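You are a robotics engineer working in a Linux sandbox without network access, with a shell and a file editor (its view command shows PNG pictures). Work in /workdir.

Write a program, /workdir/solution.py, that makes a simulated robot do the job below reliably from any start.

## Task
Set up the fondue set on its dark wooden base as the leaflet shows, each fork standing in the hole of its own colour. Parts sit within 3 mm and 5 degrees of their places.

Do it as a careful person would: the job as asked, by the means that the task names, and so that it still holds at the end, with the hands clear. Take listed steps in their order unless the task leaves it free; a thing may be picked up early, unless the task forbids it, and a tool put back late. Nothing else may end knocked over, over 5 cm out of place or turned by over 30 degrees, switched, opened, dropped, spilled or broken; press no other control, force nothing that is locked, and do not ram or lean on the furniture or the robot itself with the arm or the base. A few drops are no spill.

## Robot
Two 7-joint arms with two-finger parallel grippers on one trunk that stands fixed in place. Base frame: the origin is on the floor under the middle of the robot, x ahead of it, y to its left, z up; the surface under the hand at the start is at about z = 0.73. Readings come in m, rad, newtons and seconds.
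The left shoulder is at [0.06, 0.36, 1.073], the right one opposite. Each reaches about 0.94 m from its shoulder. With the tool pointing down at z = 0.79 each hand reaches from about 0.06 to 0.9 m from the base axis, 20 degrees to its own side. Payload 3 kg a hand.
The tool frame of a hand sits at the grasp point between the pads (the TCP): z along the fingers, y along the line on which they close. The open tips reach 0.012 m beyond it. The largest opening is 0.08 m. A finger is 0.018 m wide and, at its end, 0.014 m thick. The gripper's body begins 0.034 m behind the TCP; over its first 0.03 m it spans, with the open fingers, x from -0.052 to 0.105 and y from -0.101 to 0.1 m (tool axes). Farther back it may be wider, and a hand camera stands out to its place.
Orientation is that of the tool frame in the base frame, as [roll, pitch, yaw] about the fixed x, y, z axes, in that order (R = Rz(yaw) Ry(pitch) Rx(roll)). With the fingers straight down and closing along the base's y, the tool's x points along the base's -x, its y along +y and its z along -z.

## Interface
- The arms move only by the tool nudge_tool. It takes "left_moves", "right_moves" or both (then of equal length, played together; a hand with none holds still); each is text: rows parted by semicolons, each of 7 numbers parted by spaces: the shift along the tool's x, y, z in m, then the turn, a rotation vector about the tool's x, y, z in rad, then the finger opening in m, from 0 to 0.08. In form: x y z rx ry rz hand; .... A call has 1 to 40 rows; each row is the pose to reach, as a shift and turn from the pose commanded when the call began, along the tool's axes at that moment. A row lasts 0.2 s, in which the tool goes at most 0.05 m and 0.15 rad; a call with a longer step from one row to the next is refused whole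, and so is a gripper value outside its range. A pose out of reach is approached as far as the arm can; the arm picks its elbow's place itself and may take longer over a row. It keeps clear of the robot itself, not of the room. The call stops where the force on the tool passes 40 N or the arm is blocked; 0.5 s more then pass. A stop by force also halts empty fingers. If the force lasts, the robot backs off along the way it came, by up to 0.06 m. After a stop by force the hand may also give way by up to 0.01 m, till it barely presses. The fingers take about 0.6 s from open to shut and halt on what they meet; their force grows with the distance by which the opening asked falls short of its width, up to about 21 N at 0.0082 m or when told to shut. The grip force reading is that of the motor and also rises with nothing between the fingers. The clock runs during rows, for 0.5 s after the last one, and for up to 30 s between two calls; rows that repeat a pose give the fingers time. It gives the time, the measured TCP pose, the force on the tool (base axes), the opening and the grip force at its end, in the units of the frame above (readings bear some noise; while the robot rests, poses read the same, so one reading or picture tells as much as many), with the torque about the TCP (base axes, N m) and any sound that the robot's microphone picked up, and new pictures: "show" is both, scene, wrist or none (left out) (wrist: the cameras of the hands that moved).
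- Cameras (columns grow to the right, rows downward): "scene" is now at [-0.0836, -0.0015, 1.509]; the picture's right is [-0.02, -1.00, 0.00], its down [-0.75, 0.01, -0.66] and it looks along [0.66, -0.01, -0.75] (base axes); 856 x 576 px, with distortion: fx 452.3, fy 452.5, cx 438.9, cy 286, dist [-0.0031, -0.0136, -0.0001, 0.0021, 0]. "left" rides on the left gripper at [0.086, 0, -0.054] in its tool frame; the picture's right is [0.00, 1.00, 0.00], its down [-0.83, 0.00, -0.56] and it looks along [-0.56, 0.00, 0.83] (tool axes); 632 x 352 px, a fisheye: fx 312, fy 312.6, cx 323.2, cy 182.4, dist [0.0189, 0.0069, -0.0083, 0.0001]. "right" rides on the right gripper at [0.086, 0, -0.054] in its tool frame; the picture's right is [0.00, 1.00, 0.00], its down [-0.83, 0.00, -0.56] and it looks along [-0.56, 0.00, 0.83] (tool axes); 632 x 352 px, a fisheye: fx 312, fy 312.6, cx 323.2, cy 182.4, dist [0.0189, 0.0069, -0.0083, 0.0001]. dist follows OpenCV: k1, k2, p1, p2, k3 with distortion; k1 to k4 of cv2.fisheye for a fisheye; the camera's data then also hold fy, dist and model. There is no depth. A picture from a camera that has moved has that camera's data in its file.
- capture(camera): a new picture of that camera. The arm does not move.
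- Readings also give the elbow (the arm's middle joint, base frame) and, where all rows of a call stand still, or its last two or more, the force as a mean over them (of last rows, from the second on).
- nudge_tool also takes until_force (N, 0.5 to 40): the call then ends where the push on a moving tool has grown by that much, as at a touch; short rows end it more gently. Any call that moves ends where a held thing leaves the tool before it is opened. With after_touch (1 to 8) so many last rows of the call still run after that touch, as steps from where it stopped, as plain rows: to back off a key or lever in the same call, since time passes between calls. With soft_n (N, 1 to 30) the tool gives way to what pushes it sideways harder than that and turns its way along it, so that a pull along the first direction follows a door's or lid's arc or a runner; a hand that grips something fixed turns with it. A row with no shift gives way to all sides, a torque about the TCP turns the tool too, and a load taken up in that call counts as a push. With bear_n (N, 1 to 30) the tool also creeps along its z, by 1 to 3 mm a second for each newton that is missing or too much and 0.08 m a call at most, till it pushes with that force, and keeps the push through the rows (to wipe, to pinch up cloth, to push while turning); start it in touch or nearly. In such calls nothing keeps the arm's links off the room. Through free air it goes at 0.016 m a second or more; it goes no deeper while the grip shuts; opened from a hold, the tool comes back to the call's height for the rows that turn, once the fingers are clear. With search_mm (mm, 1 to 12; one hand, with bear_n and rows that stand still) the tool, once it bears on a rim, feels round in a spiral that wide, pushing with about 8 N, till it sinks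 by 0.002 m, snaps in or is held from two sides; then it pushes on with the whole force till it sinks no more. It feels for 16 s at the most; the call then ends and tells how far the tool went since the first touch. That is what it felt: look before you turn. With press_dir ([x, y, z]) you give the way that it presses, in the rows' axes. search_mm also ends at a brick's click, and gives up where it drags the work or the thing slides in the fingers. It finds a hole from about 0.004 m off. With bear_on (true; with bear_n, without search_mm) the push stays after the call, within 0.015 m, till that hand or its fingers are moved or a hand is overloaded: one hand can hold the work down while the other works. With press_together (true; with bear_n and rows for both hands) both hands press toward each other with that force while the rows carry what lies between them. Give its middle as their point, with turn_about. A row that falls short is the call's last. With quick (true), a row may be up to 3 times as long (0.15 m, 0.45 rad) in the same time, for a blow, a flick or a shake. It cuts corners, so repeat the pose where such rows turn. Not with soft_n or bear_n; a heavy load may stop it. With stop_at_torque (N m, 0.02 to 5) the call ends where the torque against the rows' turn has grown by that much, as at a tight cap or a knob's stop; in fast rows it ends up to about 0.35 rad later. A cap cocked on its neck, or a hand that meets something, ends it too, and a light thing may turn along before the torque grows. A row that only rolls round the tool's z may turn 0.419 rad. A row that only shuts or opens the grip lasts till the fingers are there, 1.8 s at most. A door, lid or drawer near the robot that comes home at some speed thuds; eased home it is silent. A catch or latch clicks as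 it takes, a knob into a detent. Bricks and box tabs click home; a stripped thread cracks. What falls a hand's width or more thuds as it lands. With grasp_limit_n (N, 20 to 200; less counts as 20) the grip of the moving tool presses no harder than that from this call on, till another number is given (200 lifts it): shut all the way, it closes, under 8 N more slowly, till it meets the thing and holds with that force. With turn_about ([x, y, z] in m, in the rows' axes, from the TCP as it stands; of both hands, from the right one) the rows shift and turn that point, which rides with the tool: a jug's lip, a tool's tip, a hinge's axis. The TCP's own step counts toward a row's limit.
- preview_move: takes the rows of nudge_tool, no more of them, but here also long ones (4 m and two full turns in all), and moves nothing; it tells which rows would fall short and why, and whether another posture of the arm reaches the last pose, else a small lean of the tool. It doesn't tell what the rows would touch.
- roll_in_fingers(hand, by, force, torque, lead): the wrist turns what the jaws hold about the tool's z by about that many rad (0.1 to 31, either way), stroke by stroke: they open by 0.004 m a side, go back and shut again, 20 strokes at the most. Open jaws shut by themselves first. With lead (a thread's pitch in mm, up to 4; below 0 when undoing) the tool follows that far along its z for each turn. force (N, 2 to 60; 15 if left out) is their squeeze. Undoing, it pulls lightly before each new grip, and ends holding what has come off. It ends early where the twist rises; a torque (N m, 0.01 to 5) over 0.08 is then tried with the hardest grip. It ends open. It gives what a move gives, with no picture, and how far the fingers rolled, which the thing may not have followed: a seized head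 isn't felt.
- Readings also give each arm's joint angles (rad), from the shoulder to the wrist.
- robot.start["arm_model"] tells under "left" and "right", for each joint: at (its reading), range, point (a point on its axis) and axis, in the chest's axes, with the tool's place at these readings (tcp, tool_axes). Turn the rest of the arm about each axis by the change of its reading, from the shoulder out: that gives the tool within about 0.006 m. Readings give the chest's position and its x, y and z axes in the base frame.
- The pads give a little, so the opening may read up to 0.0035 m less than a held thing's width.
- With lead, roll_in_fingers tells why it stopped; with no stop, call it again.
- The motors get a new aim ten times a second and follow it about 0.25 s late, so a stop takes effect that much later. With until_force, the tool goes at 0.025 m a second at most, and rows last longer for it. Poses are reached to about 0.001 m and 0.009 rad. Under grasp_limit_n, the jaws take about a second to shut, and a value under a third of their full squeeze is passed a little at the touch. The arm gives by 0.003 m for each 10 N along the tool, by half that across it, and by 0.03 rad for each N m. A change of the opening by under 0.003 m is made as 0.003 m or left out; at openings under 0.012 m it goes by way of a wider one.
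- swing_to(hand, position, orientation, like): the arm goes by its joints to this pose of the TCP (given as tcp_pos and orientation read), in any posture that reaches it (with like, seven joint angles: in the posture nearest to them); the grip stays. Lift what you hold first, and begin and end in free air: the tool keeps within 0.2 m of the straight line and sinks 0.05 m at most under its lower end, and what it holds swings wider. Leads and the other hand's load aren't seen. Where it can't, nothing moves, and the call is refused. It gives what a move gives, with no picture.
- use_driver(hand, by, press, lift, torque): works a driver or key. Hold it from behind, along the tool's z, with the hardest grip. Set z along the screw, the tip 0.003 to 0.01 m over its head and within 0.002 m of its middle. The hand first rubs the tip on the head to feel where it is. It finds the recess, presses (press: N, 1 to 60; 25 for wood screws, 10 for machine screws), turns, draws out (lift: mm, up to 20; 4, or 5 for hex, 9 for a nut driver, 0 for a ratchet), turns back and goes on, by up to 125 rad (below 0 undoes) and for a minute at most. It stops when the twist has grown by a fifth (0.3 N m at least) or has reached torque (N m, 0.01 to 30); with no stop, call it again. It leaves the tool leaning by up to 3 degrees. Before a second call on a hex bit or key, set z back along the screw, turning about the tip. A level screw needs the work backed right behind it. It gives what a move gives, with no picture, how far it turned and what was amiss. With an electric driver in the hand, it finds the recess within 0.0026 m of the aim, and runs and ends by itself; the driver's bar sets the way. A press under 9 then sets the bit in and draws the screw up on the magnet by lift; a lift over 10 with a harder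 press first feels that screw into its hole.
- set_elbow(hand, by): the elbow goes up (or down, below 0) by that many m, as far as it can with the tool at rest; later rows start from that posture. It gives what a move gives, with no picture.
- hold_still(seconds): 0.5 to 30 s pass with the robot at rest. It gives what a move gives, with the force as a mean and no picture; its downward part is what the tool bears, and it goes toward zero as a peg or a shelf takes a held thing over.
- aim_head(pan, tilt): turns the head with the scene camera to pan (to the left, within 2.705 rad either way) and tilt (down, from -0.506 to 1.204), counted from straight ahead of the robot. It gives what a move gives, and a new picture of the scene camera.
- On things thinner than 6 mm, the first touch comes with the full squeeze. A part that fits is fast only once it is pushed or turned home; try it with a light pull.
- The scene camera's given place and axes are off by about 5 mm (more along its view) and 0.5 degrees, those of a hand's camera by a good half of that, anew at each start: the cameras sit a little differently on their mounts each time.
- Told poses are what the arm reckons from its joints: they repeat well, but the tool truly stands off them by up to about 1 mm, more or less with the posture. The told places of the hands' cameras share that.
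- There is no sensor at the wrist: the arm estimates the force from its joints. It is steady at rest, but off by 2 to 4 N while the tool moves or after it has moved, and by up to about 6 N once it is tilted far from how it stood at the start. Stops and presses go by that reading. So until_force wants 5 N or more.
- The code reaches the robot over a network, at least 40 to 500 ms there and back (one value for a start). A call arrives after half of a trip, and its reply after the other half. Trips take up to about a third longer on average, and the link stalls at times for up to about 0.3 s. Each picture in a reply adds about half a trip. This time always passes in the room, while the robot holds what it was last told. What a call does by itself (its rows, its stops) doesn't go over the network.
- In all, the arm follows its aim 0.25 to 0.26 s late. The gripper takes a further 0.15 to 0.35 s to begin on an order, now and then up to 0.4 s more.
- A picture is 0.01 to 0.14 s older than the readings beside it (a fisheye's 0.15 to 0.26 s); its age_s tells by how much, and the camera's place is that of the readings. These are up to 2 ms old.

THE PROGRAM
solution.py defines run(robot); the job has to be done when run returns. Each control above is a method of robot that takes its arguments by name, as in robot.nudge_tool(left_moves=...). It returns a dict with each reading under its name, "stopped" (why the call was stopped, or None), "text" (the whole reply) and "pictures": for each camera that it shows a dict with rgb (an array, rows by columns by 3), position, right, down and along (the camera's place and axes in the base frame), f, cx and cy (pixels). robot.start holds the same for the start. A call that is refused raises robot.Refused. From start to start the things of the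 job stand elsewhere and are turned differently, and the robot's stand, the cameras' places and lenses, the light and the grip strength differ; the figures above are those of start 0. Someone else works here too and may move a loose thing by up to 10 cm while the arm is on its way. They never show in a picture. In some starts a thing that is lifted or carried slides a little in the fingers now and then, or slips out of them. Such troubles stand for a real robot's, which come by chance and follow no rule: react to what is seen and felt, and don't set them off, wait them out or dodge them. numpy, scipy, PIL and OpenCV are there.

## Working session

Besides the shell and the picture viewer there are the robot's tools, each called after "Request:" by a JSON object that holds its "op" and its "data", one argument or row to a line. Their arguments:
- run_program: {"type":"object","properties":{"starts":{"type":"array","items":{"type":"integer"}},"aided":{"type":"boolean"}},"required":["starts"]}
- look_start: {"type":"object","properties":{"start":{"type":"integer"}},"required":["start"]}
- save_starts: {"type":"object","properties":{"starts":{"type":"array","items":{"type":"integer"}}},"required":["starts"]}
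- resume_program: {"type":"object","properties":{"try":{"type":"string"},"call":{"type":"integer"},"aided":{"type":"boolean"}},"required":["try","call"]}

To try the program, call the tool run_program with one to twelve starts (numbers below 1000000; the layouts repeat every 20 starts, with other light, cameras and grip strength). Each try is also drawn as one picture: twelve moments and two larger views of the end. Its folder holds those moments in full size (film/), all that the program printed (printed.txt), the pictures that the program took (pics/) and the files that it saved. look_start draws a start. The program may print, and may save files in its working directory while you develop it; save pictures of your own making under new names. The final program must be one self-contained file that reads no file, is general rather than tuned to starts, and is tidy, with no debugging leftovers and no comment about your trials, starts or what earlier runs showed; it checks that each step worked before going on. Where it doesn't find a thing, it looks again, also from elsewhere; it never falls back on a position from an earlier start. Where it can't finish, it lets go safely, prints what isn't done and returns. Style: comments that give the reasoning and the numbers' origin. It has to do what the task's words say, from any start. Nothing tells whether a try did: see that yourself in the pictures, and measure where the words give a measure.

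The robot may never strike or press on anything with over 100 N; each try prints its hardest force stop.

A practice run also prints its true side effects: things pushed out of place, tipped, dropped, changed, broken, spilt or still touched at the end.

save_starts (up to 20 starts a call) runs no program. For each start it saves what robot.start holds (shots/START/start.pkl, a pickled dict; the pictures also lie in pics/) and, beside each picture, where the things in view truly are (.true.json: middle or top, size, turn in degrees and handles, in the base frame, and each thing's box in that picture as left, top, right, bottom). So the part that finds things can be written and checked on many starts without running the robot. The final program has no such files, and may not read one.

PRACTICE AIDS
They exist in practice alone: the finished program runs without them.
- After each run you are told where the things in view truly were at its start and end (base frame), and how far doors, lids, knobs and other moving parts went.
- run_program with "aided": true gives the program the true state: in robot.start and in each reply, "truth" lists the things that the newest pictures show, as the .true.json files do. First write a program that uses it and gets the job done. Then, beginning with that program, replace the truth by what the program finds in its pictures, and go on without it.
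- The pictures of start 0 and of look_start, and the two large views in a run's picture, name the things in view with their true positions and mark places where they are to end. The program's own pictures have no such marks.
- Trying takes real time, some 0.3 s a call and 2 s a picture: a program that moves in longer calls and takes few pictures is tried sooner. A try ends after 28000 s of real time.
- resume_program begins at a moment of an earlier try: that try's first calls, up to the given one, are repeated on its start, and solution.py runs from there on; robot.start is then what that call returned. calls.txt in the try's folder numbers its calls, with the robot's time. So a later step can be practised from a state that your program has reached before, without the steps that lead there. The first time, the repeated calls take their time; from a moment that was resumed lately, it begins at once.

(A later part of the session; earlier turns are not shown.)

```bash
cd /workdir; cat src/10_core.py src/2*.py
```

```text
import copy
import itertools
from contextlib import suppress
from functools import partial

import cv2
import numpy as np
from scipy.optimize import linear_sum_assignment
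from scipy.spatial import KDTree
from scipy.spatial.transform import Rotation

X, Y, Z = np.eye(3)


# ---------------------------------------------------------------------------------------------
# Poses
# ---------------------------------------------------------------------------------------------

def unit(v):
    v = np.asarray(v, float)
    return v / (np.linalg.norm(v, axis=-1, keepdims=True) + 1e-12)


def rot(vector):
    """Rotation matrix of a rotation vector."""
    return cv2.Rodrigues(np.asarray(vector, float))[0]


def rotvec(matrix):
    return Rotation.from_matrix(matrix).as_rotvec()


def wrap(angle, period=2 * np.pi):
    return (angle + period / 2) % period - period / 2


def heading(angle):
    return np.array([np.cos(angle), np.sin(angle), 0.0])


def swing(a, b):
    """The smallest rotation that takes direction a to direction b."""
    axis = np.cross(a, b)
    return rot(unit(axis) * np.arctan2(np.linalg.norm(axis), np.dot(a, b)))


class Pose:
    """A rigid placement: `a @ b` chains two, `a(points)` carries points into a's parent frame."""

    def __init__(self, p=(0, 0, 0), R=None):
        self.p = np.array(p, float)
        self.R = np.eye(3) if R is None else np.array(R, float)

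    def __matmul__(self, other):
        return Pose(self.p + self.R @ other.p, self.R @ other.R)

    def __call__(self, points):
        return np.asarray(points, float) @ self.R.T + self.p

    def inv(self):
        return Pose(-self.R.T @ self.p, self.R.T)

    def shifted(self, by):
        return Pose(self.p + by, self.R)

    def stepped(self, x):
        """Shifted by x[:3] and turned about its own origin by x[3:], both in its own axes."""
        return self @ Pose(x[:3], rot(x[3:6]))

    def toward(self, other, share):
        return Pose(self.p + share * (other.p - self.p),
                    self.R @ rot(share * rotvec(self.R.T @ other.R)))

    @property
    def axis(self):
        return self.R[:, 2]

    @property
    def tilt(self):
        return np.arccos(np.clip(self.R[2, 2], -1, 1))

    @property
    def yaw(self):
        level = swing(self.axis, Z) @ self.R
        return np.arctan2(level[1, 0], level[0, 0])


def upright(p, yaw=0.0):
    return Pose(p, rot(yaw * Z))


def spun(pose, angle):
    """Turned about its own axis."""
    return pose @ Pose(R=rot(angle * Z))


def carried(points, p, R):
    """Points (n, 3) placed at each of many poses (p, R)."""
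    turned = np.matmul(points.astype(np.float32), np.swapaxes(R, -1, -2).astype(np.float32))
    return turned + p[..., None, :].astype(np.float32)


def grid(*spans):
    """All points of a grid about zero; each span is (half of its length, step)."""
    ticks = [np.arange(-round(half / step), round(half / step) + 1) * step for half, step in spans]
    return np.stack(np.meshgrid(*ticks, indexing="ij"), -1)


def ring_points(radius, z, count, at=(0, 0)):
    angles = (np.arange(count) + 0.5) * 2 * np.pi / count
    return np.column_stack([at[0] + radius * np.cos(angles), at[1] + radius * np.sin(angles),
                            np.full(count, z)])


class Solid:
    """A body made of tubes about its z axis (inner radius, outer radius, bottom, top) and of
    boxes (low corner, high corner)."""

    def __init__(self, tubes=(), boxes=()):
        self.tubes = np.array(tubes, float).reshape(-1, 4)
        self.boxes = np.array(boxes, float).reshape(-1, 2, 3)

    def points(self, gap):
        """Points on its faces, at most `gap` apart."""
        def ticks(a, b):
            return np.linspace(a, b, int(np.ceil((b - a) / gap)) + 1)

        found = []
        for inner, outer, z0, z1 in self.tubes:
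            levels = [(r, z) for r in ticks(inner, outer) for z in (z0, z1)]
            levels += [(r, z) for r in (inner, outer) if r for z in ticks(z0, z1)[1:-1]]
            found += [ring_points(r, z, int(2 * np.pi * r / gap) + 1) for r, z in levels]
        for box, flat in itertools.product(self.boxes, range(3)):
            spans = [box[:, i] if i == flat else ticks(*box[:, i]) for i in range(3)]
            found.append(np.stack(np.meshgrid(*spans), -1).reshape(-1, 3))
        return np.concatenate(found)

    def hides(self, points, eye, skin=0.0005):
        """Whether the lines from `points` to `eye` pass deeper than `skin` through the body."""
        p = points[:, None]
        d = eye - p + 1e-12
        a, b = (self.boxes[:, 0] + skin - p) / d, (self.boxes[:, 1] - skin - p) / d
        in_box = np.maximum(np.minimum(a, b).max(-1), 0) < np.minimum(np.maximum(a, b).min(-1), 1)
        inner, outer, z0, z1 = self.tubes.T
        a, b = (z0 + skin - p[..., 2]) / d[..., 2], (z1 - skin - p[..., 2]) / d[..., 2]
        enter, leave = np.maximum(np.minimum(a, b), 0), np.minimum(np.maximum(a, b), 1)
        closest = -np.sum(p[..., :2] * d[..., :2], -1) / np.sum(d[..., :2] ** 2, -1)
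        first, last, least = (np.hypot(p[..., 0] + t * d[..., 0], p[..., 1] + t * d[..., 1])
                              for t in (enter, leave, np.clip(closest, enter, leave)))
        in_tube = (enter < leave) & (least < outer - skin) & (np.maximum(first, last) > inner + skin)
        return in_box.any(1) | in_tube.any(1)


# ---------------------------------------------------------------------------------------------
# Pictures, and fitting models to their edges
# ---------------------------------------------------------------------------------------------

class View:
    """A picture with its lens, its camera's pose (axes: right, down, along) and the placed
    solids that may stand in the line of sight."""

    def __init__(self, picture):
        self.rgb = np.asarray(picture["rgb"], np.float32)
        self.smooth = cv2.GaussianBlur(self.rgb, (0, 0), 0.7)
        self.focal = np.array([picture["f"], picture.get("fy", picture["f"])], float)
        self.centre = np.array([picture["cx"], picture["cy"]], float)
        self.dist = np.array(picture.get("dist", np.zeros(5)), float)
        self.fisheye = picture.get("model") == "fisheye"
        axes = np.column_stack([picture["right"], picture["down"], picture["along"]])
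        u, _, vt = np.linalg.svd(axes)
        self.pose = Pose(picture["position"], u @ vt)
        self.arm = None
        self.screens = []

    def behind(self, screens):
        view = copy.copy(self)
        view.screens = self.screens + screens
        return view

    def project(self, points):
        local = (np.asarray(points) - self.pose.p) @ self.pose.R
        x, y, z = local[..., 0], local[..., 1], local[..., 2]
        k = self.dist
        if self.fisheye:
            r = np.hypot(x, y) + 1e-12
            t = np.minimum(np.arctan2(r, z), 1.6)
            t2 = t * t
            s = t * (1 + t2 * (k[0] + t2 * (k[1] + t2 * (k[2] + t2 * k[3])))) / r
            u, v = x * s, y * s
        else:
            z = np.maximum(z, 1e-3)
            x, y = x / z, y / z
            r2 = np.minimum(x * x + y * y, 2.5)
            s = 1 + r2 * (k[0] + r2 * (k[1] + r2 * k[4]))
            u = x * s + 2 * k[2] * x * y + k[3] * (r2 + 2 * x * x)
            v = y * s + k[2] * (r2 + 2 * y * y) + 2 * k[3] * x * y
        return np.stack([u, v], -1) * self.focal + self.centre

    def read(self, pixels):
        """The colours at these pixel positions, interpolated."""
        flat = np.asarray(pixels, np.float32).reshape(-1, 2)
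        padded = np.zeros(((len(flat) // 1024 + 1) * 1024, 2), np.float32)
        padded[:len(flat)] = flat
        out = cv2.remap(self.smooth, padded.reshape(-1, 1024, 2), None, cv2.INTER_LINEAR,
                        borderMode=cv2.BORDER_REPLICATE)
        return out.reshape(-1, 3)[:len(flat)].reshape(np.shape(pixels)[:-1] + (3,))

    def frames(self, pixels):
        """Which pixels lie in the picture; a fisheye's corners are black from 1.1 f on."""
        size = np.array(self.rgb.shape[1::-1])
        inside = np.all((pixels > 3) & (pixels < size - 4), -1)
        if self.fisheye:
            inside &= np.linalg.norm(pixels - self.centre, axis=-1) < 1.1 * self.focal[0]
        return inside

    def sees(self, points):
        seen = self.frames(self.project(points))
        for pose, solid in self.screens:
            inverse = pose.inv()
            seen[seen] = ~solid.hides(inverse(points[seen]), inverse(self.pose.p))
        return seen

    def colours(self, points):
        """The colours of those points that are in sight."""
        return self.read(self.project(points[self.sees(points)]))


# An edge's contrast is the colour weighting that rises from its inner side to its outer side.
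ANY = np.zeros(3)
DARK_INSIDE = np.ones(3) / np.sqrt(3)
BRIGHT_INSIDE = -DARK_INSIDE


class Edges:
    """Sample points on a model's edges, each with its tangent, outward direction and contrast."""

    FIELDS = ("points", "tangents", "outward", "contrast")

    def __init__(self, points, tangents, outward, contrast=ANY):
        self.points = np.asarray(points, float)
        self.tangents, self.outward, self.contrast = (
            np.broadcast_to(a, self.points.shape) for a in (tangents, outward, contrast))

    @staticmethod
    def join(pieces):
        return Edges(*(np.concatenate([getattr(piece, name) for piece in pieces])
                       for name in Edges.FIELDS))

    def only(self, keep):
        return Edges(*(getattr(self, name)[keep] for name in self.FIELDS))

    def placed(self, pose):
        return Edges(pose(self.points), self.tangents @ pose.R.T, self.outward @ pose.R.T,
                     self.contrast)


def circle(radius, z, contrast=ANY, count=48, at=(0, 0)):
    outward = ring_points(1, 0, count)
    return Edges(ring_points(radius, z, count, at), np.cross(Z, outward), outward, contrast)


def line(a, b, outward, contrast=ANY, count=12):
    a, b = np.array(a, float), np.array(b, float)
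    return Edges(np.linspace(a, b, count), unit(b - a), outward, contrast)


def flanks(radius, z0, z1, eye, contrast=ANY, count=12):
    """The two outlines of a cylinder about the z axis, as seen from the point `eye`. Seen end on
    they get fewer points, about one for each pixel, lest one spot of the picture count many times."""
    bearing = np.arctan2(eye[1], eye[0])
    spread = np.arccos(min(radius / max(np.hypot(eye[0], eye[1]), 1e-6), 1.0))
    pieces = []
    for side in (heading(bearing + spread), heading(bearing - spread)):
        a, b = radius * side + z0 * Z, radius * side + z1 * Z
        pixels = int(300 * np.linalg.norm(unit(a - eye) - unit(b - eye))) + 1
        pieces.append(line(a, b, side, contrast, min(count, pixels) * (spread > 0.3)))
    return Edges.join(pieces)


def rim(radius, z, wall, face, eye, contrast=ANY, crease=None, count=48):
    """Where a round wall (1: it faces outward, -1: inward) meets a flat face (1: up, -1: down).

    Where just one of the two is seen, the rim stands against the background with `contrast`;
    where both are, it is a crease, which counts only if its contrast (from face to wall) is given.
    """
    ring = circle(radius, z, count=count)
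    sight = eye - ring.points
    wall_seen, face_seen = wall * np.sum(ring.outward * sight, 1) > 0, face * sight[:, 2] > 0
    both = (wall_seen & face_seen)[:, None]
    edges = Edges(ring.points, ring.tangents, wall * ring.outward + np.where(both, -face, face) * Z,
                  np.where(both, ANY if crease is None else crease, contrast))
    return edges.only((wall_seen != face_seen) | (both[:, 0] & (crease is not None)))


def fillet(radius, z, face, rounding, eye, contrast=ANY, count=48):
    """The outline of a rounded edge between an outer wall and a face (1: up, -1: down)."""
    ring = circle(radius - rounding, z - face * rounding, count=count)
    sight = eye - ring.points
    out, up = np.sum(ring.outward * sight, 1), face * sight[:, 2]
    # The angle, from the wall's normal toward the face's, at which the line of sight grazes it.
    graze = np.arccos(np.minimum(rounding / np.hypot(out, up), 1))
    angle = wrap(np.arctan2(up, out) + np.where(out > up, graze, -graze))[:, None]
    normals = np.cos(angle) * ring.outward + np.sin(angle) * face * Z
    edges = Edges(ring.points + rounding * normals, unit(np.cross(normals, sight)), normals, contrast)
    return edges.only((angle[:, 0] > 0) & (angle[:, 0] < np.pi / 2))


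def box_outline(low, high, eye, contrast=ANY, gap=0.004, rounding=0.0):
    """The edges of a box that stand against the background; they may be rounded."""
    low, high, axes = np.add(low, rounding), np.subtract(high, rounding), np.eye(3)
    pieces = []
    for i, j, k in ((0, 1, 2), (1, 2, 0), (2, 0, 1)):
        for sj, sk in itertools.product((-1, 1), repeat=2):
            corner = sj * axes[j] + sk * axes[k]
            middle = (low + high + corner * (high - low)) / 2
            if (sj * (eye - middle)[j] > 0) != (sk * (eye - middle)[k] > 0):
                outward = unit(np.cross(axes[i], eye - middle))
                outward *= np.sign(outward @ corner)
                middle, half = middle + rounding * outward, (high - low)[i] / 2
                pieces.append(line(middle - half * axes[i], middle + half * axes[i], outward,
                                   contrast, int(2 * half / gap) + 1))
    return Edges.join(pieces)


def edges_in_sight(view, outline, pose):
    """The model's edges that the view can see at this pose (in the model's frame), their
    normals in the picture, and their share of all the edges that face the camera."""
    edges = outline(pose.inv()(view.pose.p))
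    seen = view.sees(pose(edges.points))
    edges = edges.only(seen)
    placed = edges.placed(pose)
    pixels = view.project(placed.points)
    along = unit(view.project(placed.points + 1e-4 * placed.tangents) - pixels)
    normals = np.column_stack([along[:, 1], -along[:, 0]])
    out = view.project(placed.points + 1e-4 * placed.outward) - pixels
    normals *= np.where(np.sum(normals * out, 1) < 0, -1, 1)[:, None]
    return edges, normals, seen.sum() / max(len(seen), 1)


def edge_rise(inner, outer, contrast):
    """The step between the colours on an edge's two sides (..., 3), and the same as a share of
    their brightness. That makes an edge in the shade count like one in the light; the 25 grey
    levels added keep the grain of dark areas from counting."""
    step = outer - inner
    rise = np.where(contrast.any(-1), np.einsum("...c,...c", step, contrast),
                    np.sqrt(np.einsum("...c,...c", step, step)))
    return rise, rise / ((outer + inner) @ np.full(3, 1 / 6) + 25)


def score_edges(view, pixels, normals, contrast, gap):
    """From 0 to 1, how well sets of edge points (..., n, 2) lie within `gap` pixels of edges."""
    _, strength = edge_rise(view.read(pixels - gap * normals), view.read(pixels + gap * normals),
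                            contrast)
    found = np.tanh(np.maximum(strength, 0) / 0.4) * view.frames(pixels)
< truncated lines 355-450 >
            x = a + random.random((count, 1)) * (b - c) * 0.7
            x += random.normal(size=x.shape) * guess.sigma * 0.15 * 0.7 ** round_
        else:
            x = random.normal(size=(3 * count, 6)) * guess.sigma
        x = np.concatenate([best, x])
        points = carried(guess.relative(edges.points[some]), x[:, :3],
                         Rotation.from_rotvec(x[:, 3:]).as_matrix())
        scores = score_edges(view, view.project(guess.frame(points)), normals[some],
                             edges.contrast[some], gap) - 0.003 * guess.oddness(x)
        best = x[np.argsort(-scores)[:kept]]
    fits = [refine(views, outline, guess, x) for x in (None, best[0])]
    return max(fits, key=lambda fit: fit.merit)


# ---------------------------------------------------------------------------------------------
# The hands, and the room that they need
# ---------------------------------------------------------------------------------------------

def fingers(opening):
    """Pad, slanted shank and root of both fingers, in the tool frame."""
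    half = opening / 2
    left = [((-0.009, half, -0.012), (0.009, half + 0.014, 0.012)),
            ((-0.010, half + 0.002, -0.021), (0.010, half + 0.021, -0.012)),
            ((-0.010, half + 0.008, -0.034), (0.010, half + 0.027, -0.021))]
    return Solid(boxes=left + [((a[0], -b[1], a[2]), (b[0], -a[1], b[2])) for a, b in left])


def pad_outline(opening):
    """Edges of the black pads and of their white shanks, as the hand camera sees them. The sizes
    were fitted to pictures of many cameras, whose mounts' errors average out."""
    front, top, tip, seam, back = 0.00875, -0.00595, 0.009, 0.0092, 0.0141
    pieces = []
    for mirror in ((1, 1, 1), (1, -1, 1)):
        for a, b, outward, contrast, count in (
                ((front, seam, top + 0.002), (front, seam, tip - 0.002), Y, DARK_INSIDE, 14),
                ((0.007, seam - 0.001, top), (-0.007, seam - 0.001, top), Y, DARK_INSIDE, 10),
                ((front, 0.001, tip), (front, seam - 0.001, tip), Z, DARK_INSIDE, 8),
                ((front, seam + 0.001, tip), (front, back - 0.001, tip), Z, ANY, 3),
                ((front, 0.002, top), (front, seam - 0.001, top), -Z, ANY, 6),
                ((front, back, top + 0.004), (front, back, tip - 0.002), Y, ANY, 10)):
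            a, b = (np.add(p, opening / 2 * Y) * mirror for p in (a, b))
            pieces.append(line(a, b, outward * mirror, contrast, count))
    return Edges.join(pieces)


# The hand in its tool frame, measured in side views: the body; then the box on its back, the
# camera, its strut, and the arm's last link.
PALM = ((-0.024, -0.103, -0.112), (0.024, 0.103, -0.034))
HAND = Solid([(0.046, 0.046, -0.20, -0.107)],
             [PALM, ((-0.053, -0.018, -0.082), (-0.025, 0.018, -0.040)),
              ((0.078, -0.017, -0.082), (0.112, 0.017, -0.046)),
              ((0.024, -0.007, -0.098), (0.078, 0.007, -0.070))])
HAND_SKIN = HAND.points(0.014)
# The hand camera's nominal place on the tool: it looks 34.2 degrees back toward the fingers.
CAMERA_MOUNT = Pose((0.086, 0, -0.054), rot(-0.5971 * Y) @ rot(np.pi / 2 * Z))

# The clearance that is ample, (sideways, below). The wrist's is large because the arm picks its
# elbow's place itself, which moves the wrist by a few cm.
AMPLE_FINGERS, AMPLE_HAND, AMPLE_WRIST = (0.0075, 0.003), (0.02, 0.012), (0.04, 0.04)
AMPLE_UNDER_WAY = (0.015, 0.015)


class HeightMap:
    """How high the things on the table stand at each place. The hand always comes from above,
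    so whatever is under a thing's top counts as solid. `clutter` is a second such map, of things
    whose heights are only guessed."""

    CELL = 0.0025
    ORIGIN = np.array([0.0, -1.0])
    SHAPE = (520, 800)

    def __init__(self, level, clutter=None):
        self.heights = np.full(self.SHAPE, level, np.float32)
        self.clutter = clutter or self
        self.grown = {}

    @classmethod
    def places(cls, z):
        xy = np.moveaxis(np.indices(cls.SHAPE), 0, -1) * cls.CELL + cls.ORIGIN
        return np.dstack([xy, np.full(cls.SHAPE, z)])

    @classmethod
    def cells(cls, points):
        return tuple(np.clip(((points[..., i] - float(cls.ORIGIN[i])) / cls.CELL + 0.5)
                             .astype(np.int32), 0, cls.SHAPE[i] - 1) for i in range(2))

    def add(self, points):
        """Raises the map to these surface points, which lie closer together than its cells."""
        np.maximum.at(self.heights, self.cells(points), points[:, 2].astype(np.float32))
        self.grown = {}

    def within(self, margin):
        """The map of the greatest heights within `margin`."""
        radius = int(round(margin / self.CELL))
        if radius not in self.grown:
            disc = cv2.getStructuringElement(cv2.MORPH_ELLIPSE, (2 * radius + 1,) * 2)
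            self.grown[radius] = cv2.dilate(self.heights, disc)
        return self.grown[radius]

    def gap(self, points, margin=0.0):
        """How far each set of points (..., n, 3) stands above everything within `margin`."""
        return np.min(points[..., 2] - self.within(margin)[self.cells(points)], -1)

    def room(self, points, ample):
        """Clearance of each set of points as a share of `ample`: 1 at most, and below 0 where
        they are inside something."""
        cells, (sideways, below) = self.cells(points), ample
        gaps = {share: np.min(points[..., 2] - self.within(share * sideways)[cells], -1)
                for share in (0.33, 0.67, 1.0)}
        return np.max([np.minimum(share, gap / below) for share, gap in gaps.items()], 0)


# ---------------------------------------------------------------------------------------------
# The arms
# ---------------------------------------------------------------------------------------------

DOWN = np.diag([-1.0, 1.0, -1.0])
FULL_OPENING = 0.08
# Lengths from the arm model: TCP to the wrist's level, the wrist's sideways step, shoulder to
# elbow, elbow to wrist, and the angle by which the forearm's axis misses the elbow.
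WRIST_BACK, WRIST_STEP, UPPER_ARM, FOREARM, FOREARM_SKEW = 0.207, 0.088, 0.3266, 0.3928, 0.2116
LONGEST_REACH = 0.708           # 11 mm short of the stretched arm
# Wrist and forearm, as the head camera shows them, are covered by balls of 52 mm radius. Their
# centres: (along the wrist's hinge toward the other arm, back along the forearm).
WRIST_BALLS = ((0, 0), (0.04, 0), (0.08, 0), (0.075, 0.06), (0.055, 0.12), (0.02, 0.18), (0, 0.24))
WRIST_DOME = 0.052 * np.concatenate([ring_points(np.sin(t), -np.cos(t), count)
                                     for t, count in ((0, 1), (0.5, 6), (1.0, 10), (1.5, 12))])


def tool_turn(yaw, lean=0.0):
    """Fingers down, camera behind them when seen along `yaw`; lean tips them away from it."""
    return rot(yaw * Z) @ rot(-lean * Y) @ DOWN


class Posture:
    """Where wrist and forearm stand for tool poses (p, R), with the elbow up."""

    def __init__(self, arm, p, R):
        z = R[..., 2]
        hub = p - WRIST_BACK * z
        outward = unit((hub - arm.shoulder) * [1, 1, 0])
        forearm = unit(outward - 0.5 * Z)
        for _ in range(4):
            step = unit(forearm - np.sum(forearm * z, -1, keepdims=True) * z)
            wrist = hub - WRIST_STEP * step
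            reach = np.linalg.norm(wrist - arm.shoulder, axis=-1, keepdims=True)
            ahead = (wrist - arm.shoulder) / reach
            up = unit(Z - ahead[..., 2:] * ahead)
            cosine = (FOREARM ** 2 + reach ** 2 - UPPER_ARM ** 2) / (2 * FOREARM * reach)
            slope = np.arccos(np.clip(cosine, -1, 1)) + FOREARM_SKEW
            forearm = np.cos(slope) * ahead - np.sin(slope) * up
        self.wrist, self.forearm, self.reach = wrist, forearm, reach[..., 0]
        slope -= FOREARM_SKEW
        self.elbow = wrist - FOREARM * (np.cos(slope) * ahead - np.sin(slope) * up)
        self.hinge = -arm.mirror * np.cross(z, step)
        bend = (np.arccos(np.clip(np.sum(forearm * z, -1), -1, 1))
                * np.sign(np.sum(step * outward, -1)))
        # The last joint reads 0 with the camera toward the wrist; the two arms are mirrored.
        roll = arm.mirror * np.arctan2(np.sum(step * R[..., 1], -1), -np.sum(step * R[..., 0], -1))
        middle, half_range = np.mean(arm.roll_range), np.ptp(arm.roll_range) / 2
        self.roll = middle + wrap(roll - middle)
        # 1 is comfortable and 0 the limit: of the arm's length, of folding it (0.26 m), of the
        # wrist coming straight (its two rolls then line up), and of the last joint's range.
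        self.ease = np.minimum.reduce([
            (LONGEST_REACH - self.reach) / 0.03, (self.reach - 0.26) / 0.04,
            (bend - 0.25) / 0.2, (half_range - 0.25 - np.abs(self.roll - middle)) / 0.2,
            np.ones_like(self.reach)])

    def skin(self):
        """Points on the underside of the wrist and of the forearm's last 0.24 m."""
        centres = [self.wrist + a * self.hinge - b * self.forearm for a, b in WRIST_BALLS]
        points = np.stack(centres, -2)[..., None, :] + WRIST_DOME
        return points.reshape(*self.reach.shape, len(centres) * len(WRIST_DOME), 3).astype(np.float32)


def straight(poses, stride):
    """Rows that lead from pose to pose in even steps of at most `stride` m, or 5 rad for each m
    of it."""
    efforts = np.cumsum([0] + [max(np.linalg.norm(b.p - a.p), 1e-9,
                                   np.linalg.norm(rotvec(a.R.T @ b.R)) / 5) / stride
                               for a, b in zip(poses, poses[1:])])
    marks = np.interp(np.linspace(0, efforts[-1], int(efforts[-1]) + 2)[1:-1], efforts,
                      np.arange(len(poses)))
    return [poses[int(mark)].toward(poses[int(mark) + 1], mark % 1) for mark in marks] + [poses[-1]]


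class Trouble(Exception):
    """Something did not go as planned; the text says what."""


class Arm:
    """One arm with its hand camera. Every move is reckoned from the measured pose, so that the
    small steady gap between that and the commanded one drops out."""

    def __init__(self, robot, side):
        self.robot, self.side = robot, side
        self.mirror = -1 if side == "left" else 1
        start = robot.start
        model = start["arm_model"][side]
        self.shoulder = np.add(start["chest position"], model["point"][0])
        self.roll_range = model["range"][6]
        self.take_readings(start)
        self.opening = FULL_OPENING
        self.mount_error, self.mount_support = Pose(), 0.0

    def take_readings(self, reply):
        self.reply = reply
        angles = reply[self.side + "_orientation"]
        self.pose = Pose(reply[self.side + "_tcp_pos"],
                         Rotation.from_euler("xyz", angles).as_matrix())
        self.width = reply[self.side + "_gripper_width"]

    def run(self, poses, show=False, **options):
        """Plays these poses as rows. Tells whether a touch that was asked for ended them."""
        origin = self.pose
        while poses:
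            steps = [origin.inv() @ pose for pose in poses[:40]]
            turns = [rotvec(step.R) for step in steps]
            # A rotation vector flips at half a turn, so a call ends well before that.
            count = next((i for i, t in enumerate(turns) if np.linalg.norm(t) > 2.6), len(turns))
            rows = [" ".join(f"{v:.6f}" for v in (*step.p, *turn, self.opening))
                    for step, turn in zip(steps[:count], turns)]
            if show and count == len(poses):
                options["show"] = "wrist"
            try:
                reply = self.robot.nudge_tool(**{self.side + "_moves": ";".join(rows)}, **options)
            except self.robot.Refused as refusal:
                raise Trouble(f"a move was refused: {refusal}") from refusal
            self.take_readings(reply)
            stopped = reply["stopped"] or ""
            if "as much as was asked" in stopped or "it sank" in stopped:
                return True
            if stopped or "out of reach" in reply["text"]:
                raise Trouble(stopped or f"the {self.side} arm fell short")
            origin, poses = poses[count - 1], poses[count:]
        return False

    def glide(self, goal, stride=0.015, show=False, **options):
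        """A straight move at `stride` m a row. The arm follows 0.25 s late and a picture is as
        much older again, so two rows that stand still come before one."""
        return self.run(straight([self.pose, goal], stride) + [goal] * (2 * show), show, **options)

    def follow(self, route):
        """Plays a route and gives the view from its end."""
        self.run(route + route[-1:] * 2, show=True)
        return self.view()

    def set_opening(self, opening):
        if opening != self.opening:
            self.opening = opening
            self.run([self.pose] * 3)

    def is_near(self, goal):
        off = self.pose.inv() @ goal
        return np.linalg.norm(off.p) < 0.02 and np.linalg.norm(rotvec(off.R)) < 0.2

    def holds(self, part):
        return self.opening == 0 and part.widths[0] < self.width < part.widths[1]

    def view(self):
        """The hand camera's picture, from the last reply if it came with one."""
        picture = self.reply.get("pictures", {}).get(self.side)
        if picture is None:
            picture = self.robot.capture(camera=self.side)["pictures"][self.side]
        view = View(picture)
        self.pose = view.pose @ CAMERA_MOUNT.inv()
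        view.pose, view.arm = view.pose @ self.mount_error, self
        view.screens = [(self.pose, fingers(self.width)), (self.pose, Solid(boxes=[PALM]))]
        return view

    def calibrate(self):
        """Finds how the camera sits on its mount from where it sees the wide open fingers, whose
        place is known. The try in which most of their outline agreed is kept."""
        view, pads = self.view(), pad_outline(self.width)
        view.pose, view.screens = CAMERA_MOUNT, []
        # The mount is off by some 3 mm and 0.25 degrees, and more along the line of sight.
        guess = Guess(Pose(), [0.003, 0.003, 0.004, 0.004, 0.004, 0.004], CAMERA_MOUNT)
        fit = search([view], lambda eye: pads, guess)
        if fit.support > self.mount_support:
            self.mount_error = CAMERA_MOUNT.inv() @ fit.pose.inv() @ CAMERA_MOUNT
            self.mount_support = fit.support

    def score(self, heights, p, R, opening):
        """How well the arm can stand at many tool poses: the least of its ease and of the
        clearances of fingers, hand and wrist, each 1 where ample."""
        score = Posture(self, p, R).ease
        for skin, ample in ((fingers(opening).points(0.007), AMPLE_FINGERS),
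                            (HAND_SKIN, AMPLE_HAND), (None, AMPLE_WRIST)):
            ok = score > 0
            points = Posture(self, p[ok], R[ok]).skin() if skin is None else carried(skin, p[ok], R[ok])
            score[ok] = np.minimum(score[ok], heights.room(points, ample))
        return score
```

```bash
cd /workdir; sed -n 350,462p src/10_core.py
```

```text
def score_edges(view, pixels, normals, contrast, gap):
    """From 0 to 1, how well sets of edge points (..., n, 2) lie within `gap` pixels of edges."""
    _, strength = edge_rise(view.read(pixels - gap * normals), view.read(pixels + gap * normals),
                            contrast)
    found = np.tanh(np.maximum(strength, 0) / 0.4) * view.frames(pixels)
    return found.sum(-1) / max(len(normals), 1)


def match_edges(view, pixels, normals, contrast, reach):
    """Looks for each edge point up to `reach` pixels along its normal. Gives the pixels found
    and a weight from 0 (nothing there) to 1 (a clear edge)."""
    along = np.column_stack([-normals[:, 1], normals[:, 0]])
    steps = np.arange(-np.ceil(reach) - 1.5, np.ceil(reach) + 1.6, 0.5)
    probes = pixels[:, None] + steps[None, :, None] * normals[:, None]
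    profile = np.mean([view.read(probes + s * along[:, None]) for s in (-1, 0, 1)], 0)
    rise, strength = edge_rise(profile[:, :-4], profile[:, 4:], contrast[:, None])
    steps, left, mid, right = steps[3:-3], rise[:, :-2], rise[:, 1:-1], rise[:, 2:]
    peaks = np.where((mid >= left) & (mid > right), np.maximum(strength[:, 1:-1], 0), 0)
    best = np.argmax(np.sqrt(peaks) * np.exp(-0.5 * (steps / reach) ** 2), 1)
    rows = np.arange(len(pixels))
    a, b, c = left[rows, best], mid[rows, best], right[rows, best]
    offset = steps[best] + 0.5 * np.clip(0.5 * (a - c) / (a - 2 * b + c - 1e-9), -0.5, 0.5)
    return pixels + offset[:, None] * normals, np.clip((peaks[rows, best] - 0.04) / 0.12, 0, 1)


class Fit:
    """A fitted pose, the share of its visible edges that were found in place (support), the
    share that was visible, and a merit that also counts against straying from the guess."""

    def __init__(self, pose, support, in_view, oddness):
        self.pose, self.support, self.in_view = pose, support, in_view
        self.merit = support * min(in_view / 0.3, 1) - 0.004 * oddness


class Guess:
    """A pose and how far it may be off: three shifts and three turns (0 for what is known), in
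    the axes and about the origin of `frame`, which is the pose itself if left out."""

    def __init__(self, pose, sigma, frame=None):
        self.frame = frame or pose
        self.relative = self.frame.inv() @ pose
        self.sigma = np.asarray(sigma, float)
        self.free = np.flatnonzero(self.sigma)

    def at(self, x):
        return self.frame.stepped(x) @ self.relative

    def oddness(self, x):
        return np.sum((x[..., self.free] / self.sigma[self.free]) ** 2, -1)


def refine(views, outline, guess, x=None, reaches=(4, 2.5, 2, 1.5)):
    """Moves a model from guess.at(x) until its edges lie on those of the pictures.

    outline(eye) gives the model's edges in its own frame for a camera at `eye` in that frame.
    """
    x = np.zeros(6) if x is None else x.copy()
    free, sigma = guess.free, guess.sigma[guess.free]
    for reach in reaches:
        pose, matches, weights, shares = guess.at(x), [], [], []
        for view in views:
            edges, normals, share = edges_in_sight(view, outline, pose)
            found, weight = match_edges(view, view.project(pose(edges.points)), normals,
                                        edges.contrast, reach)
            matches.append((view, edges.points, found, normals))
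            weights.append(weight)
            shares.append(share)

        def misses(x):
            pose = guess.at(x)
            return np.concatenate([np.sum((view.project(pose(points)) - found) * normals, 1)
                                   for view, points, found, normals in matches])

        weight, miss = np.concatenate(weights), misses(x)
        slopes = np.column_stack([(misses(x + 1e-5 * np.eye(6)[i]) - miss) / 1e-5 for i in free])
        step = np.zeros(len(free))
        for scale in (reach / 2, reach / 3, reach / 4, reach / 4):
            # Neighbouring points share their errors, so each counts as good to one pixel only.
            w = weight / (1 + ((miss + slopes @ step) / scale) ** 2) ** 2
            step = -np.linalg.solve(slopes.T @ (w[:, None] * slopes) + np.diag(sigma ** -2.0),
                                    slopes.T @ (w * miss) + x[free] / sigma ** 2)
        x[free] += step
    support = np.sum(weight * (np.abs(misses(x)) < 1.0)) / max(len(weight), 1)
    return Fit(guess.at(x), support, max(shares), guess.oddness(x))


def rate(view, outline, pose):
    """The fit of a model at just this pose."""
    return refine([view], outline, Guess(pose, np.full(6, 1e-6)), reaches=(1.5,))


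def search(views, outline, guess):
    """Like refine, for a guess that may be many pixels off: a population of poses drawn from
    it is bred toward the first view's edges, and its best is refined beside the guess itself."""
    view, random, count, kept = views[0], np.random.default_rng(0), 500, 40
    best = np.zeros((1, 6))
    for round_, gap in enumerate((4, 4, 3, 3, 2, 2, 1.5, 1.5)):
        edges, normals, _ = edges_in_sight(view, outline, guess.at(best[0] * (round_ > 3)))
        some = slice(None, None, len(normals) // 100 + 1)
        if round_:
            a, b, c = best[random.integers(len(best), size=(3, count))]
            x = a + random.random((count, 1)) * (b - c) * 0.7
            x += random.normal(size=x.shape) * guess.sigma * 0.15 * 0.7 ** round_
        else:
            x = random.normal(size=(3 * count, 6)) * guess.sigma
        x = np.concatenate([best, x])
        points = carried(guess.relative(edges.points[some]), x[:, :3],
                         Rotation.from_rotvec(x[:, 3:]).as_matrix())
        scores = score_edges(view, view.project(guess.frame(points)), normals[some],
                             edges.contrast[some], gap) - 0.003 * guess.oddness(x)
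        best = x[np.argsort(-scores)[:kept]]
    fits = [refine(views, outline, guess, x) for x in (None, best[0])]
    return max(fits, key=lambda fit: fit.merit)
```

```bash
cd /workdir; cat src/30_kit.py
```

```text
# ---------------------------------------------------------------------------------------------
# The kit. Sizes were measured in close views and by touch. Each part's frame has its origin in
# the middle of its underside and z along its axis; the base's x runs along its length.
# ---------------------------------------------------------------------------------------------

DECK, BLOCK_TOP, BOARD_THICKNESS = 0.020, 0.045, 0.009
FORK_HOLES = np.array([[x, y, BLOCK_TOP] for x in (-0.127, 0.127) for y in (0.05, 0.0, -0.05)])
LEG_HOLES = np.array([0.059 * heading(a) + DECK * Z for a in np.radians([90, 210, 330])])
PAINT_RADIUS, FORK_HOLE_RADIUS, LEG_HOLE_RADIUS, RECESS_RADIUS = 0.013, 0.006, 0.0041, 0.029
# Against the wood, brass has less blue for its green, the red enamel less green for its red, and
# paper more blue for its red.
GOLD_INSIDE, RED_INSIDE, PALE_INSIDE = unit([[0, -0.6, 1], [-0.5, 1, 0.3], [0.4, 0, -1]])
FINE = 0.002                    # spacing of the points that fill the height map

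# The base lies in a nest of battens on the parts board, which also bears the racks and rails.
BOARD = ((-0.42, -0.093, -BOARD_THICKNESS), (0.42, 0.217, 0.0))
BLOCKS = (((-0.145, -0.075, 0), (-0.109, 0.075, BLOCK_TOP)),
          ((0.109, -0.075, 0), (0.145, 0.075, BLOCK_TOP)))
FORK_RACK = ((0.167, 0.139, 0), (0.413, 0.165, 0.030))
LEG_RACK = ((-0.158, 0.149, 0), (-0.032, 0.175, 0.011))
FIXTURES = Solid(boxes=[
    BOARD, *BLOCKS, FORK_RACK, LEG_RACK, ((-0.145, -0.075, 0), (0.145, 0.075, DECK)),
    ((-0.155, -0.085, 0), (0.155, 0.085, 0.006)),
    ((-0.369, -0.088, 0), (-0.361, 0.052, 0.008)), ((-0.299, -0.088, 0), (-0.291, 0.052, 0.008))])
FIXTURE_SURFACE = FIXTURES.points(FINE)
FORK_SLOTS = np.array([[0.185 + 0.042 * i, 0.152, 0.0] for i in range(6)])
LEG_SLOTS = np.array([[-0.05 - 0.045 * i, 0.162, 0.003] for i in range(3)])

BASE_MARKS = Edges.join(
    [circle(PAINT_RADIUS, BLOCK_TOP, BRIGHT_INSIDE, 24, hole) for hole in FORK_HOLES]
    + [circle(FORK_HOLE_RADIUS, BLOCK_TOP, DARK_INSIDE, 16, hole) for hole in FORK_HOLES]
    + [circle(LEG_HOLE_RADIUS, DECK, DARK_INSIDE, 16, hole) for hole in LEG_HOLES])


def base_marks(eye):
    """The paint rings and holes, which give the base's pose finely from close by."""
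    return BASE_MARKS


def base_outline(eye):
    """What shows of the base and its board from afar; it tells their two ends apart."""
    return Edges.join([BASE_MARKS, box_outline(*BOARD, eye, ANY, 0.02)]
                      + [box_outline(*block, eye, DARK_INSIDE, 0.01) for block in BLOCKS])


# The leaflet is a sheet that leans back on two ribs and a foot plate; y points to its reader.
LEAFLET_HALF, LEAFLET_DEPTH, LEAFLET_HEIGHT, LEAFLET_RIDGE = 0.21, 0.0965, 0.265, -0.0575
LEAFLET = Solid(boxes=[
    ((-LEAFLET_HALF, np.interp(z, (0, LEAFLET_HEIGHT), (-LEAFLET_DEPTH, LEAFLET_RIDGE - 0.004)), z),
     (LEAFLET_HALF, np.interp(z, (0, LEAFLET_HEIGHT), (LEAFLET_DEPTH, LEAFLET_RIDGE)),
      z + LEAFLET_HEIGHT / 20)) for z in np.arange(20) * LEAFLET_HEIGHT / 20])
LEAFLET_SURFACE = LEAFLET.points(FINE)


def leaflet_outline(eye):
    """The sheet's top and sides, and its foot (from the front) or the plate's (from behind)."""
    top, front, back = (np.array([0, y, z]) for y, z in (
        (LEAFLET_RIDGE, LEAFLET_HEIGHT), (LEAFLET_DEPTH, 0), (-LEAFLET_DEPTH, 0.002)))
    side, from_behind = LEAFLET_HALF * X, eye[1] < 0
    foot = back if from_behind else front
    pieces = [line(top - side, top + side, Z, PALE_INSIDE, 40),
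              line(foot - side, foot + side, -Z, PALE_INSIDE, 40)]
    for end in (side, -side):
        pieces.append(line(top + end, front + end, end, PALE_INSIDE, 20))
        pieces.append(line(back + end, front + end, end, PALE_INSIDE, 12 * from_behind))
    return Edges.join(pieces)


GREY = (0.6, 1.5)               # blue over red of a colourless thing in any light; wood has 0.5
AIMED_MISFIT = 0.67             # a third of the job's tolerance is kept in hand for errors of sight
UPSET = 0.12                    # three times the tilt that a socket allows a rod


def tint_of(colours):
    """How colours depart from grey, whatever their brightness; the 10 added keep grain out."""
    logs = np.log(colours + 10)
    return logs - logs.mean(-1, keepdims=True)


class Part(Solid):
    """One part of the set: its shape, its look and how it is held. Its seat and its likeliest
    pose are in the base's frame; it has no pose while it is held or before it is first found."""

    shape = ()                  # tubes, and boxes if any
    circles = ()                # (radius, height) of those that show from afar; a rod has none
    patch = ()                  # (radius, height) of circles on which its colour is read
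    blueness = (0.0, np.inf)    # the range of its blue as a share of its red
    stands_at = 0.0             # how far over the board it is laid out
    period = 0.0                # the turn after which it looks and fits the same; 0 if round
    grip_radius = 0.0           # where the TCP stands: 0 on the axis, else astride a wall
    grip_height = 0.0
    widths = ()                 # the least and the most that the fingers read when they hold it
    opening = FULL_OPENING
    most_lean = np.radians(45)
    over_flange = False         # whether the finger tips stand just above a part of it
    sink = 0.0                  # how far it goes into what holds it
    sockets = ()                # for a rod, the places where it can stand

    def __init__(self, pose=None):
        super().__init__(*self.shape)
        self.name = type(self).__name__.lower()
        self.surface, self.skin = self.points(FINE), self.points(0.008)
        self.height, self.radius = self.surface[:, 2].max(), self.tubes[:, 1].max()
        self.middle = self.height / 2 * Z
        self.patch_points = np.concatenate([ring_points(r, z, 24) for r, z in self.patch])
        self.pose, self.lost = pose, pose is None
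        self.fallen = False                     # whether it is a rod that is in no socket
        self.gripped = self.in_hand = None      # its pose in the tool frame: at first, and now
        self.seat, self.rests_on = None, []
        self.displaced = []                     # the forks moved out of its way, with their places
        self.tries, self.allowed = 0, AIMED_MISFIT

    # Its look

    def edges(self, eye):
        """The edges of its body, for a camera at `eye`."""
        raise NotImplementedError

    def marks(self, eye):
        """Further edges, which tell how a round body is turned."""
        return []

    def unhidden(self, pieces, eye):
        edges = Edges.join(pieces)
        return edges.only(~self.hides(edges.points, eye))

    def outline(self, eye):
        return self.unhidden(self.edges(eye) + self.marks(eye), eye)

    def marks_found(self, view, pose):
        """How many points of its marks lie on edges of the picture, and how many are in sight."""
        edges, normals, _ = edges_in_sight(view, lambda eye: self.unhidden(self.marks(eye), eye), pose)
        pixels = view.project(pose(edges.points))
        found, weight = match_edges(view, pixels, normals, edges.contrast, 2)
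        return np.sum(weight * (np.abs(np.sum((found - pixels) * normals, 1)) < 1.6)), len(weight)

    def colour_in(self, view, pose):
        colours = view.colours(pose(self.patch_points))
        return np.median(colours, 0) + 1 if len(colours) else None

    def shows(self, view, fit):
        """Whether a fit is one of this part, by its edges and by its colour."""
        colour = self.colour_in(view, fit.pose)
        return fit.support > 0.45 and fit.in_view > 0.25 and (
            colour is None or self.blueness[0] < colour[2] / colour[0] < self.blueness[1])

    # Its grips

    def grips(self):
        """Tool poses in the part's frame; turned about the part's axis they give all others."""
        grips = []
        for lean in np.radians(np.arange(-45, 46, 7.5)):
            # A leaning finger's corner reaches lower than its tip.
            rise = (0.009 * abs(np.sin(lean)) + 0.012 * (np.cos(lean) - 1)) * self.over_flange
            grips += [Pose((0, y, self.grip_height + rise), tool_turn(0, lean))
                      for y in {self.grip_radius, -self.grip_radius}
                      if abs(lean) < self.most_lean + 1e-6]
        return grips

    def can_grip(self, p, R, fallen):
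        return np.ones(p.shape[:-1], bool)

    def readings(self, pose):
        """The poses that look the same as this one, yet call for other grips."""
        return [pose]

    def settled(self, in_hand, width):
        """Its pose in the tool frame once the fingers have closed on it to this width."""
        return in_hand

    # Its seat

    @property
    def aim(self):
        """The seat, moved most of the way to where the parts under it were seen to stand."""
        offsets = [below.pose.p - below.seat.p for below in self.rests_on]
        return self.seat.shifted(0.7 * np.mean(offsets, 0) * (1, 1, 0)) if offsets else self.seat

    @property
    def misfit(self):
        """How far from its seat it was last seen, as a share of the job's 3 mm and 5 degrees."""
        if self.lost or self.pose is None or self.seat is None:
            return np.inf
        off = self.seat.inv() @ self.pose
        turn = wrap(off.yaw, self.period) if self.period else 0
        return max(np.linalg.norm(off(self.middle) - self.middle) / 0.003,
                   np.hypot(off.tilt, turn) / np.radians(5))


class Cup(Part):
    shape = ([(0.025, 0.028, 0.0, 0.036), (0.0, 0.025, 0.0, 0.003)],)
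    circles = ((0.025, 0.036), (0.028, 0.036))
    patch, blueness = ((0.008, 0.0355), (0.016, 0.0355)), GREY
    grip_height, widths, opening, sink = 0.027, (0.052, 0.059), 0.076, 0.0105

    def edges(self, eye):
        # The polished wall mirrors the wood around it; only the bright lip stands out.
        return [circle(0.025, 0.0356, DARK_INSIDE, 64), circle(0.028, 0.0349, BRIGHT_INSIDE, 64)]


class Crown(Part):
    shape = ([(0.0, 0.024, 0.0, 0.006), (0.0, 0.029, 0.006, 0.010), (0.0105, 0.0145, 0.010, 0.024)],)
    circles = ((0.029, 0.009), (0.0105, 0.024))
    patch, blueness = ((0.017, 0.010), (0.026, 0.010)), (0.0, 0.72)
    period = np.pi / 6
    grip_height, widths, opening, sink = 0.0245, (0.025, 0.032), 0.052, 0.006
    most_lean, over_flange = np.radians(30), True
    DOTS = Edges.join([circle(0.0025, 0.010, DARK_INSIDE, 8, 0.022 * heading(a))
                       for a in np.radians(np.arange(0, 360, 30))])

    def edges(self, eye):
        return [rim(0.0288, 0.009, 1, 1, eye, GOLD_INSIDE), rim(0.0288, 0.0067, 1, -1, eye, GOLD_INSIDE),
                circle(0.01075, 0.0235, DARK_INSIDE, 32)]

    def marks(self, eye):
        return [self.DOTS]


class Ring(Part):
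    shape = ([(0.047, 0.071, 0.0, 0.009)],)
    circles = ((0.071, 0.006), (0.047, 0.006))
    patch, blueness = ((0.052, 0.009), (0.066, 0.009)), GREY
    stands_at = 0.008
    period = 2 * np.pi / 3
    grip_radius, grip_height, widths, opening, sink = 0.059, 0.009, (0.021, 0.028), 0.044, 0.0095
    most_lean = np.radians(22.5)
    HOLES = Edges.join([circle(0.0045, 0.009, ANY, 20, hole) for hole in LEG_HOLES])

    def edges(self, eye):
        return [rim(r, z, wall, face, eye, DARK_INSIDE, count=72)
                for r, wall in ((0.071, 1), (0.047, -1))
                for z, face in ((0.0086, 1), (0.0005, -1))]

    def marks(self, eye):
        return [self.HOLES]

    def can_grip(self, p, R, fallen):
        """Between the holes, so that the pins come up clear of the fingers."""
        return np.linalg.norm(p[..., None, :2] - LEG_HOLES[:, :2], axis=-1).min(-1) > 0.02


class Pot(Part):
    shape = ([(0.0712, 0.0745, 0.024, 0.079), (0.0, 0.069, 0.013, 0.024), (0.0, 0.046, 0.0, 0.013)],
             [((-0.019, 0.070, 0.058), (0.019, 0.091, 0.0652)),
              ((-0.019, -0.091, 0.058), (0.019, -0.070, 0.0652))])
    circles = ((0.071, 0.079), (0.0745, 0.079))
    patch, blueness = ((0.04, 0.079), (0.06, 0.079)), GREY
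    period = np.pi
    grip_radius, grip_height, widths, opening, sink = 0.073, 0.066, (0.0008, 0.0075), 0.030, 0.0065
    most_lean = np.radians(22.5)

    def edges(self, eye):
        return [circle(0.071, 0.0778, -RED_INSIDE, 120), fillet(0.0744, 0.0795, 1, 0.0024, eye, count=120),
                flanks(0.0744, 0.025, 0.070, eye, count=16),
                fillet(0.0744, 0.009, -1, 0.015, eye, count=120)]

    def marks(self, eye):
        # The boxes above are the handles' cores; their skins lie 1 mm further out, rounded.
        handles = Edges.join([box_outline(low - 0.001, high + 0.001, eye, ANY, 0.0015, 0.0042)
                              for low, high in self.boxes])
        return [handles.only(np.abs(handles.points[:, 1]) > 0.078)]

    def can_grip(self, p, R, fallen):
        """Beside a handle, and with the camera on that side, so that it sees the handle."""
        beside = np.abs(p[..., 0])
        return (beside > 0.034) & (beside < 0.064) & (R[..., 0, 0] * p[..., 0] < 0)


class Collar(Part):
    shape = ([(0.040, 0.070, 0.0, 0.005), (0.040, 0.076, 0.005, 0.008), (0.040, 0.043, 0.008, 0.024)],)
    circles = ((0.076, 0.007), (0.040, 0.024))
    patch, blueness = ((0.055, 0.008), (0.069, 0.008)), GREY
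    grip_radius, grip_height, widths, opening, sink = 0.0415, 0.0225, (0.0008, 0.0075), 0.026, 0.0065
    most_lean, over_flange = np.radians(22.5), True

    def edges(self, eye):
        return [rim(0.076, 0.008, 1, 1, eye, count=96), rim(0.076, 0.006, 1, -1, eye, count=96),
                rim(0.043, 0.0235, 1, 1, eye, crease=ANY), circle(0.0399, 0.0235)]


class Rod(Part):
    """A part that stands only in a socket. One that has fallen is taken from the side, and the
    other hand then takes it from there as if it stood."""

    barrel = ()                 # radius, bottom and top of its thick stretch
    holds = ()                  # the heights at which it may be taken from the side

    @property
    def barrel_middle(self):
        return np.mean(self.barrel[1:]) * Z

    def likeness(self, colours):
        """A measure that is higher on its barrel than on what is around."""
        raise NotImplementedError

    def socket_at(self, pose):
        """The pose, nearest to this one, in which it stands in a socket; None if it is in none."""
        return next((upright(socket, pose.yaw) for socket in self.sockets
                     if pose.tilt < UPSET and np.linalg.norm(socket - pose.p) < 0.01), None)

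    def side_grips(self):
        """Tool poses across it, which stop the finger tips 1.5 mm short of what it lies on."""
        grips = []
        for z, side, degrees in itertools.product(self.holds, (1, -1), (75, 90, 105)):
            # The camera, or the hand's lean, may be toward its top only where that leaves the
            # other hand room.
            if z + 0.11 < self.grip_height or side == 1 and degrees >= 90:
                lean = np.radians(degrees)
                short = 0.012 * np.sin(lean) + 0.009 * abs(np.cos(lean)) - self.barrel[0] + 0.0015
                grips.append(Pose((-side * short, 0, z), tool_turn(0, side * lean)))
        return grips


class Leg(Rod):
    shape = ([(0.0, 0.00375, 0.0, 0.087), (0.0, 0.0073, 0.008, 0.079)],)
    barrel = (0.0073, 0.008, 0.079)
    patch, blueness = ((0.0073, 0.03), (0.0073, 0.055)), GREY
    grip_height, widths, opening, sink = 0.060, (0.011, 0.018), 0.030, 0.008
    sockets = (*LEG_SLOTS, *(LEG_HOLES - sink * Z))
    holds = (0.018, 0.028)

    def edges(self, eye):
        return [flanks(0.0073, 0.010, 0.077, eye, DARK_INSIDE, 24),
                rim(0.0073, 0.008, 1, -1, eye, DARK_INSIDE, count=32),
                rim(0.0073, 0.079, 1, 1, eye, DARK_INSIDE, ANY, count=32)]

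    def likeness(self, colours):
        return -np.log(colours.mean(-1) + 10) - 2 * np.linalg.norm(tint_of(colours), axis=-1)

    def readings(self, pose):
        return [pose, pose @ Pose(self.height * Z, rot(np.pi * X))][:1 + (pose.tilt > UPSET)]


class Fork(Rod):
    shape = ([(0.0, 0.0052, 0.0, 0.088), (0.0, 0.002, 0.088, 0.165)],
             [((-0.004, -0.0004, 0.165), (0.004, 0.0004, 0.194))])
    barrel = (0.0052, 0.0, 0.088)
    patch = ((0.001, 0.045), (0.001, 0.06), (0.001, 0.075))
    period = np.pi
    grip_height, widths, opening, sink = 0.175, (0.0008, 0.012), 0.018, 0.035
    sockets = (*FORK_SLOTS, *(FORK_HOLES - sink * Z))
    holds = (0.015, 0.035, 0.055, 0.075, 0.11)
    STEM = Solid(shape[0])
    # The head is a Y of wire. Its two branches show well; the tines are mostly between the pads.
    BRANCHES = [Pose(0.165 * Z, rot(slant * Y)) for slant in (0.29, -0.29)]
    tint = None                 # of its handle, once that has been seen

    def edges(self, eye):
        return [flanks(0.0052, 0.003, 0.085, eye, count=16), rim(0.0051, 0.0, 1, -1, eye, count=32),
                rim(0.0052, 0.0882, 1, 1, eye, count=32)]

    def marks(self, eye):
        return [flanks(0.002, 0.1, 0.16, eye, count=10)] + [
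            flanks(0.0012, 0.005, 0.0095, pose.inv()(eye), count=8).placed(pose) for pose in self.BRANCHES]

    def unhidden(self, pieces, eye):
        edges = Edges.join(pieces)
        return edges.only(~self.STEM.hides(edges.points, eye))

    def likeness(self, colours):
        tints, hue = tint_of(colours), unit(self.tint)
        return np.maximum(tints @ hue - np.linalg.norm(np.cross(tints, hue), axis=-1), 0)

    def shows(self, view, fit):
        """Its thin edges are matched by chance more often, so its colour must be in sight. The
        glossy handle mirrors the wood, which moves its hue by up to 35 degrees and takes up to a
        third of its tint; steel and wood have less than half of it."""
        colour = self.colour_in(view, fit.pose)
        if colour is None or fit.support < 0.55 or fit.in_view < 0.25:
            return False
        return self.tint is None or tint_of(colour) @ unit(self.tint) > max(
            np.cos(np.radians(42)) * np.linalg.norm(tint_of(colour)), 0.5 * np.linalg.norm(self.tint))

    def can_grip(self, p, R, fallen):
        """Across both tines, which keeps it from turning. After a fall its turn is known only
        roughly; it is then taken by the flat of its head, which the pads turn square."""
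        return np.abs(R[..., int(fallen), 1]) > 0.999

    def settled(self, in_hand, width):
        # Held by its head: across the tines that reads 8 mm, by the flat 2 mm.
        closing = in_hand.R[1]
        turn = np.arctan2(closing[1], closing[0]) - (np.pi / 2 if width < 0.0045 else 0)
        return spun(in_hand, wrap(turn, np.pi))
```

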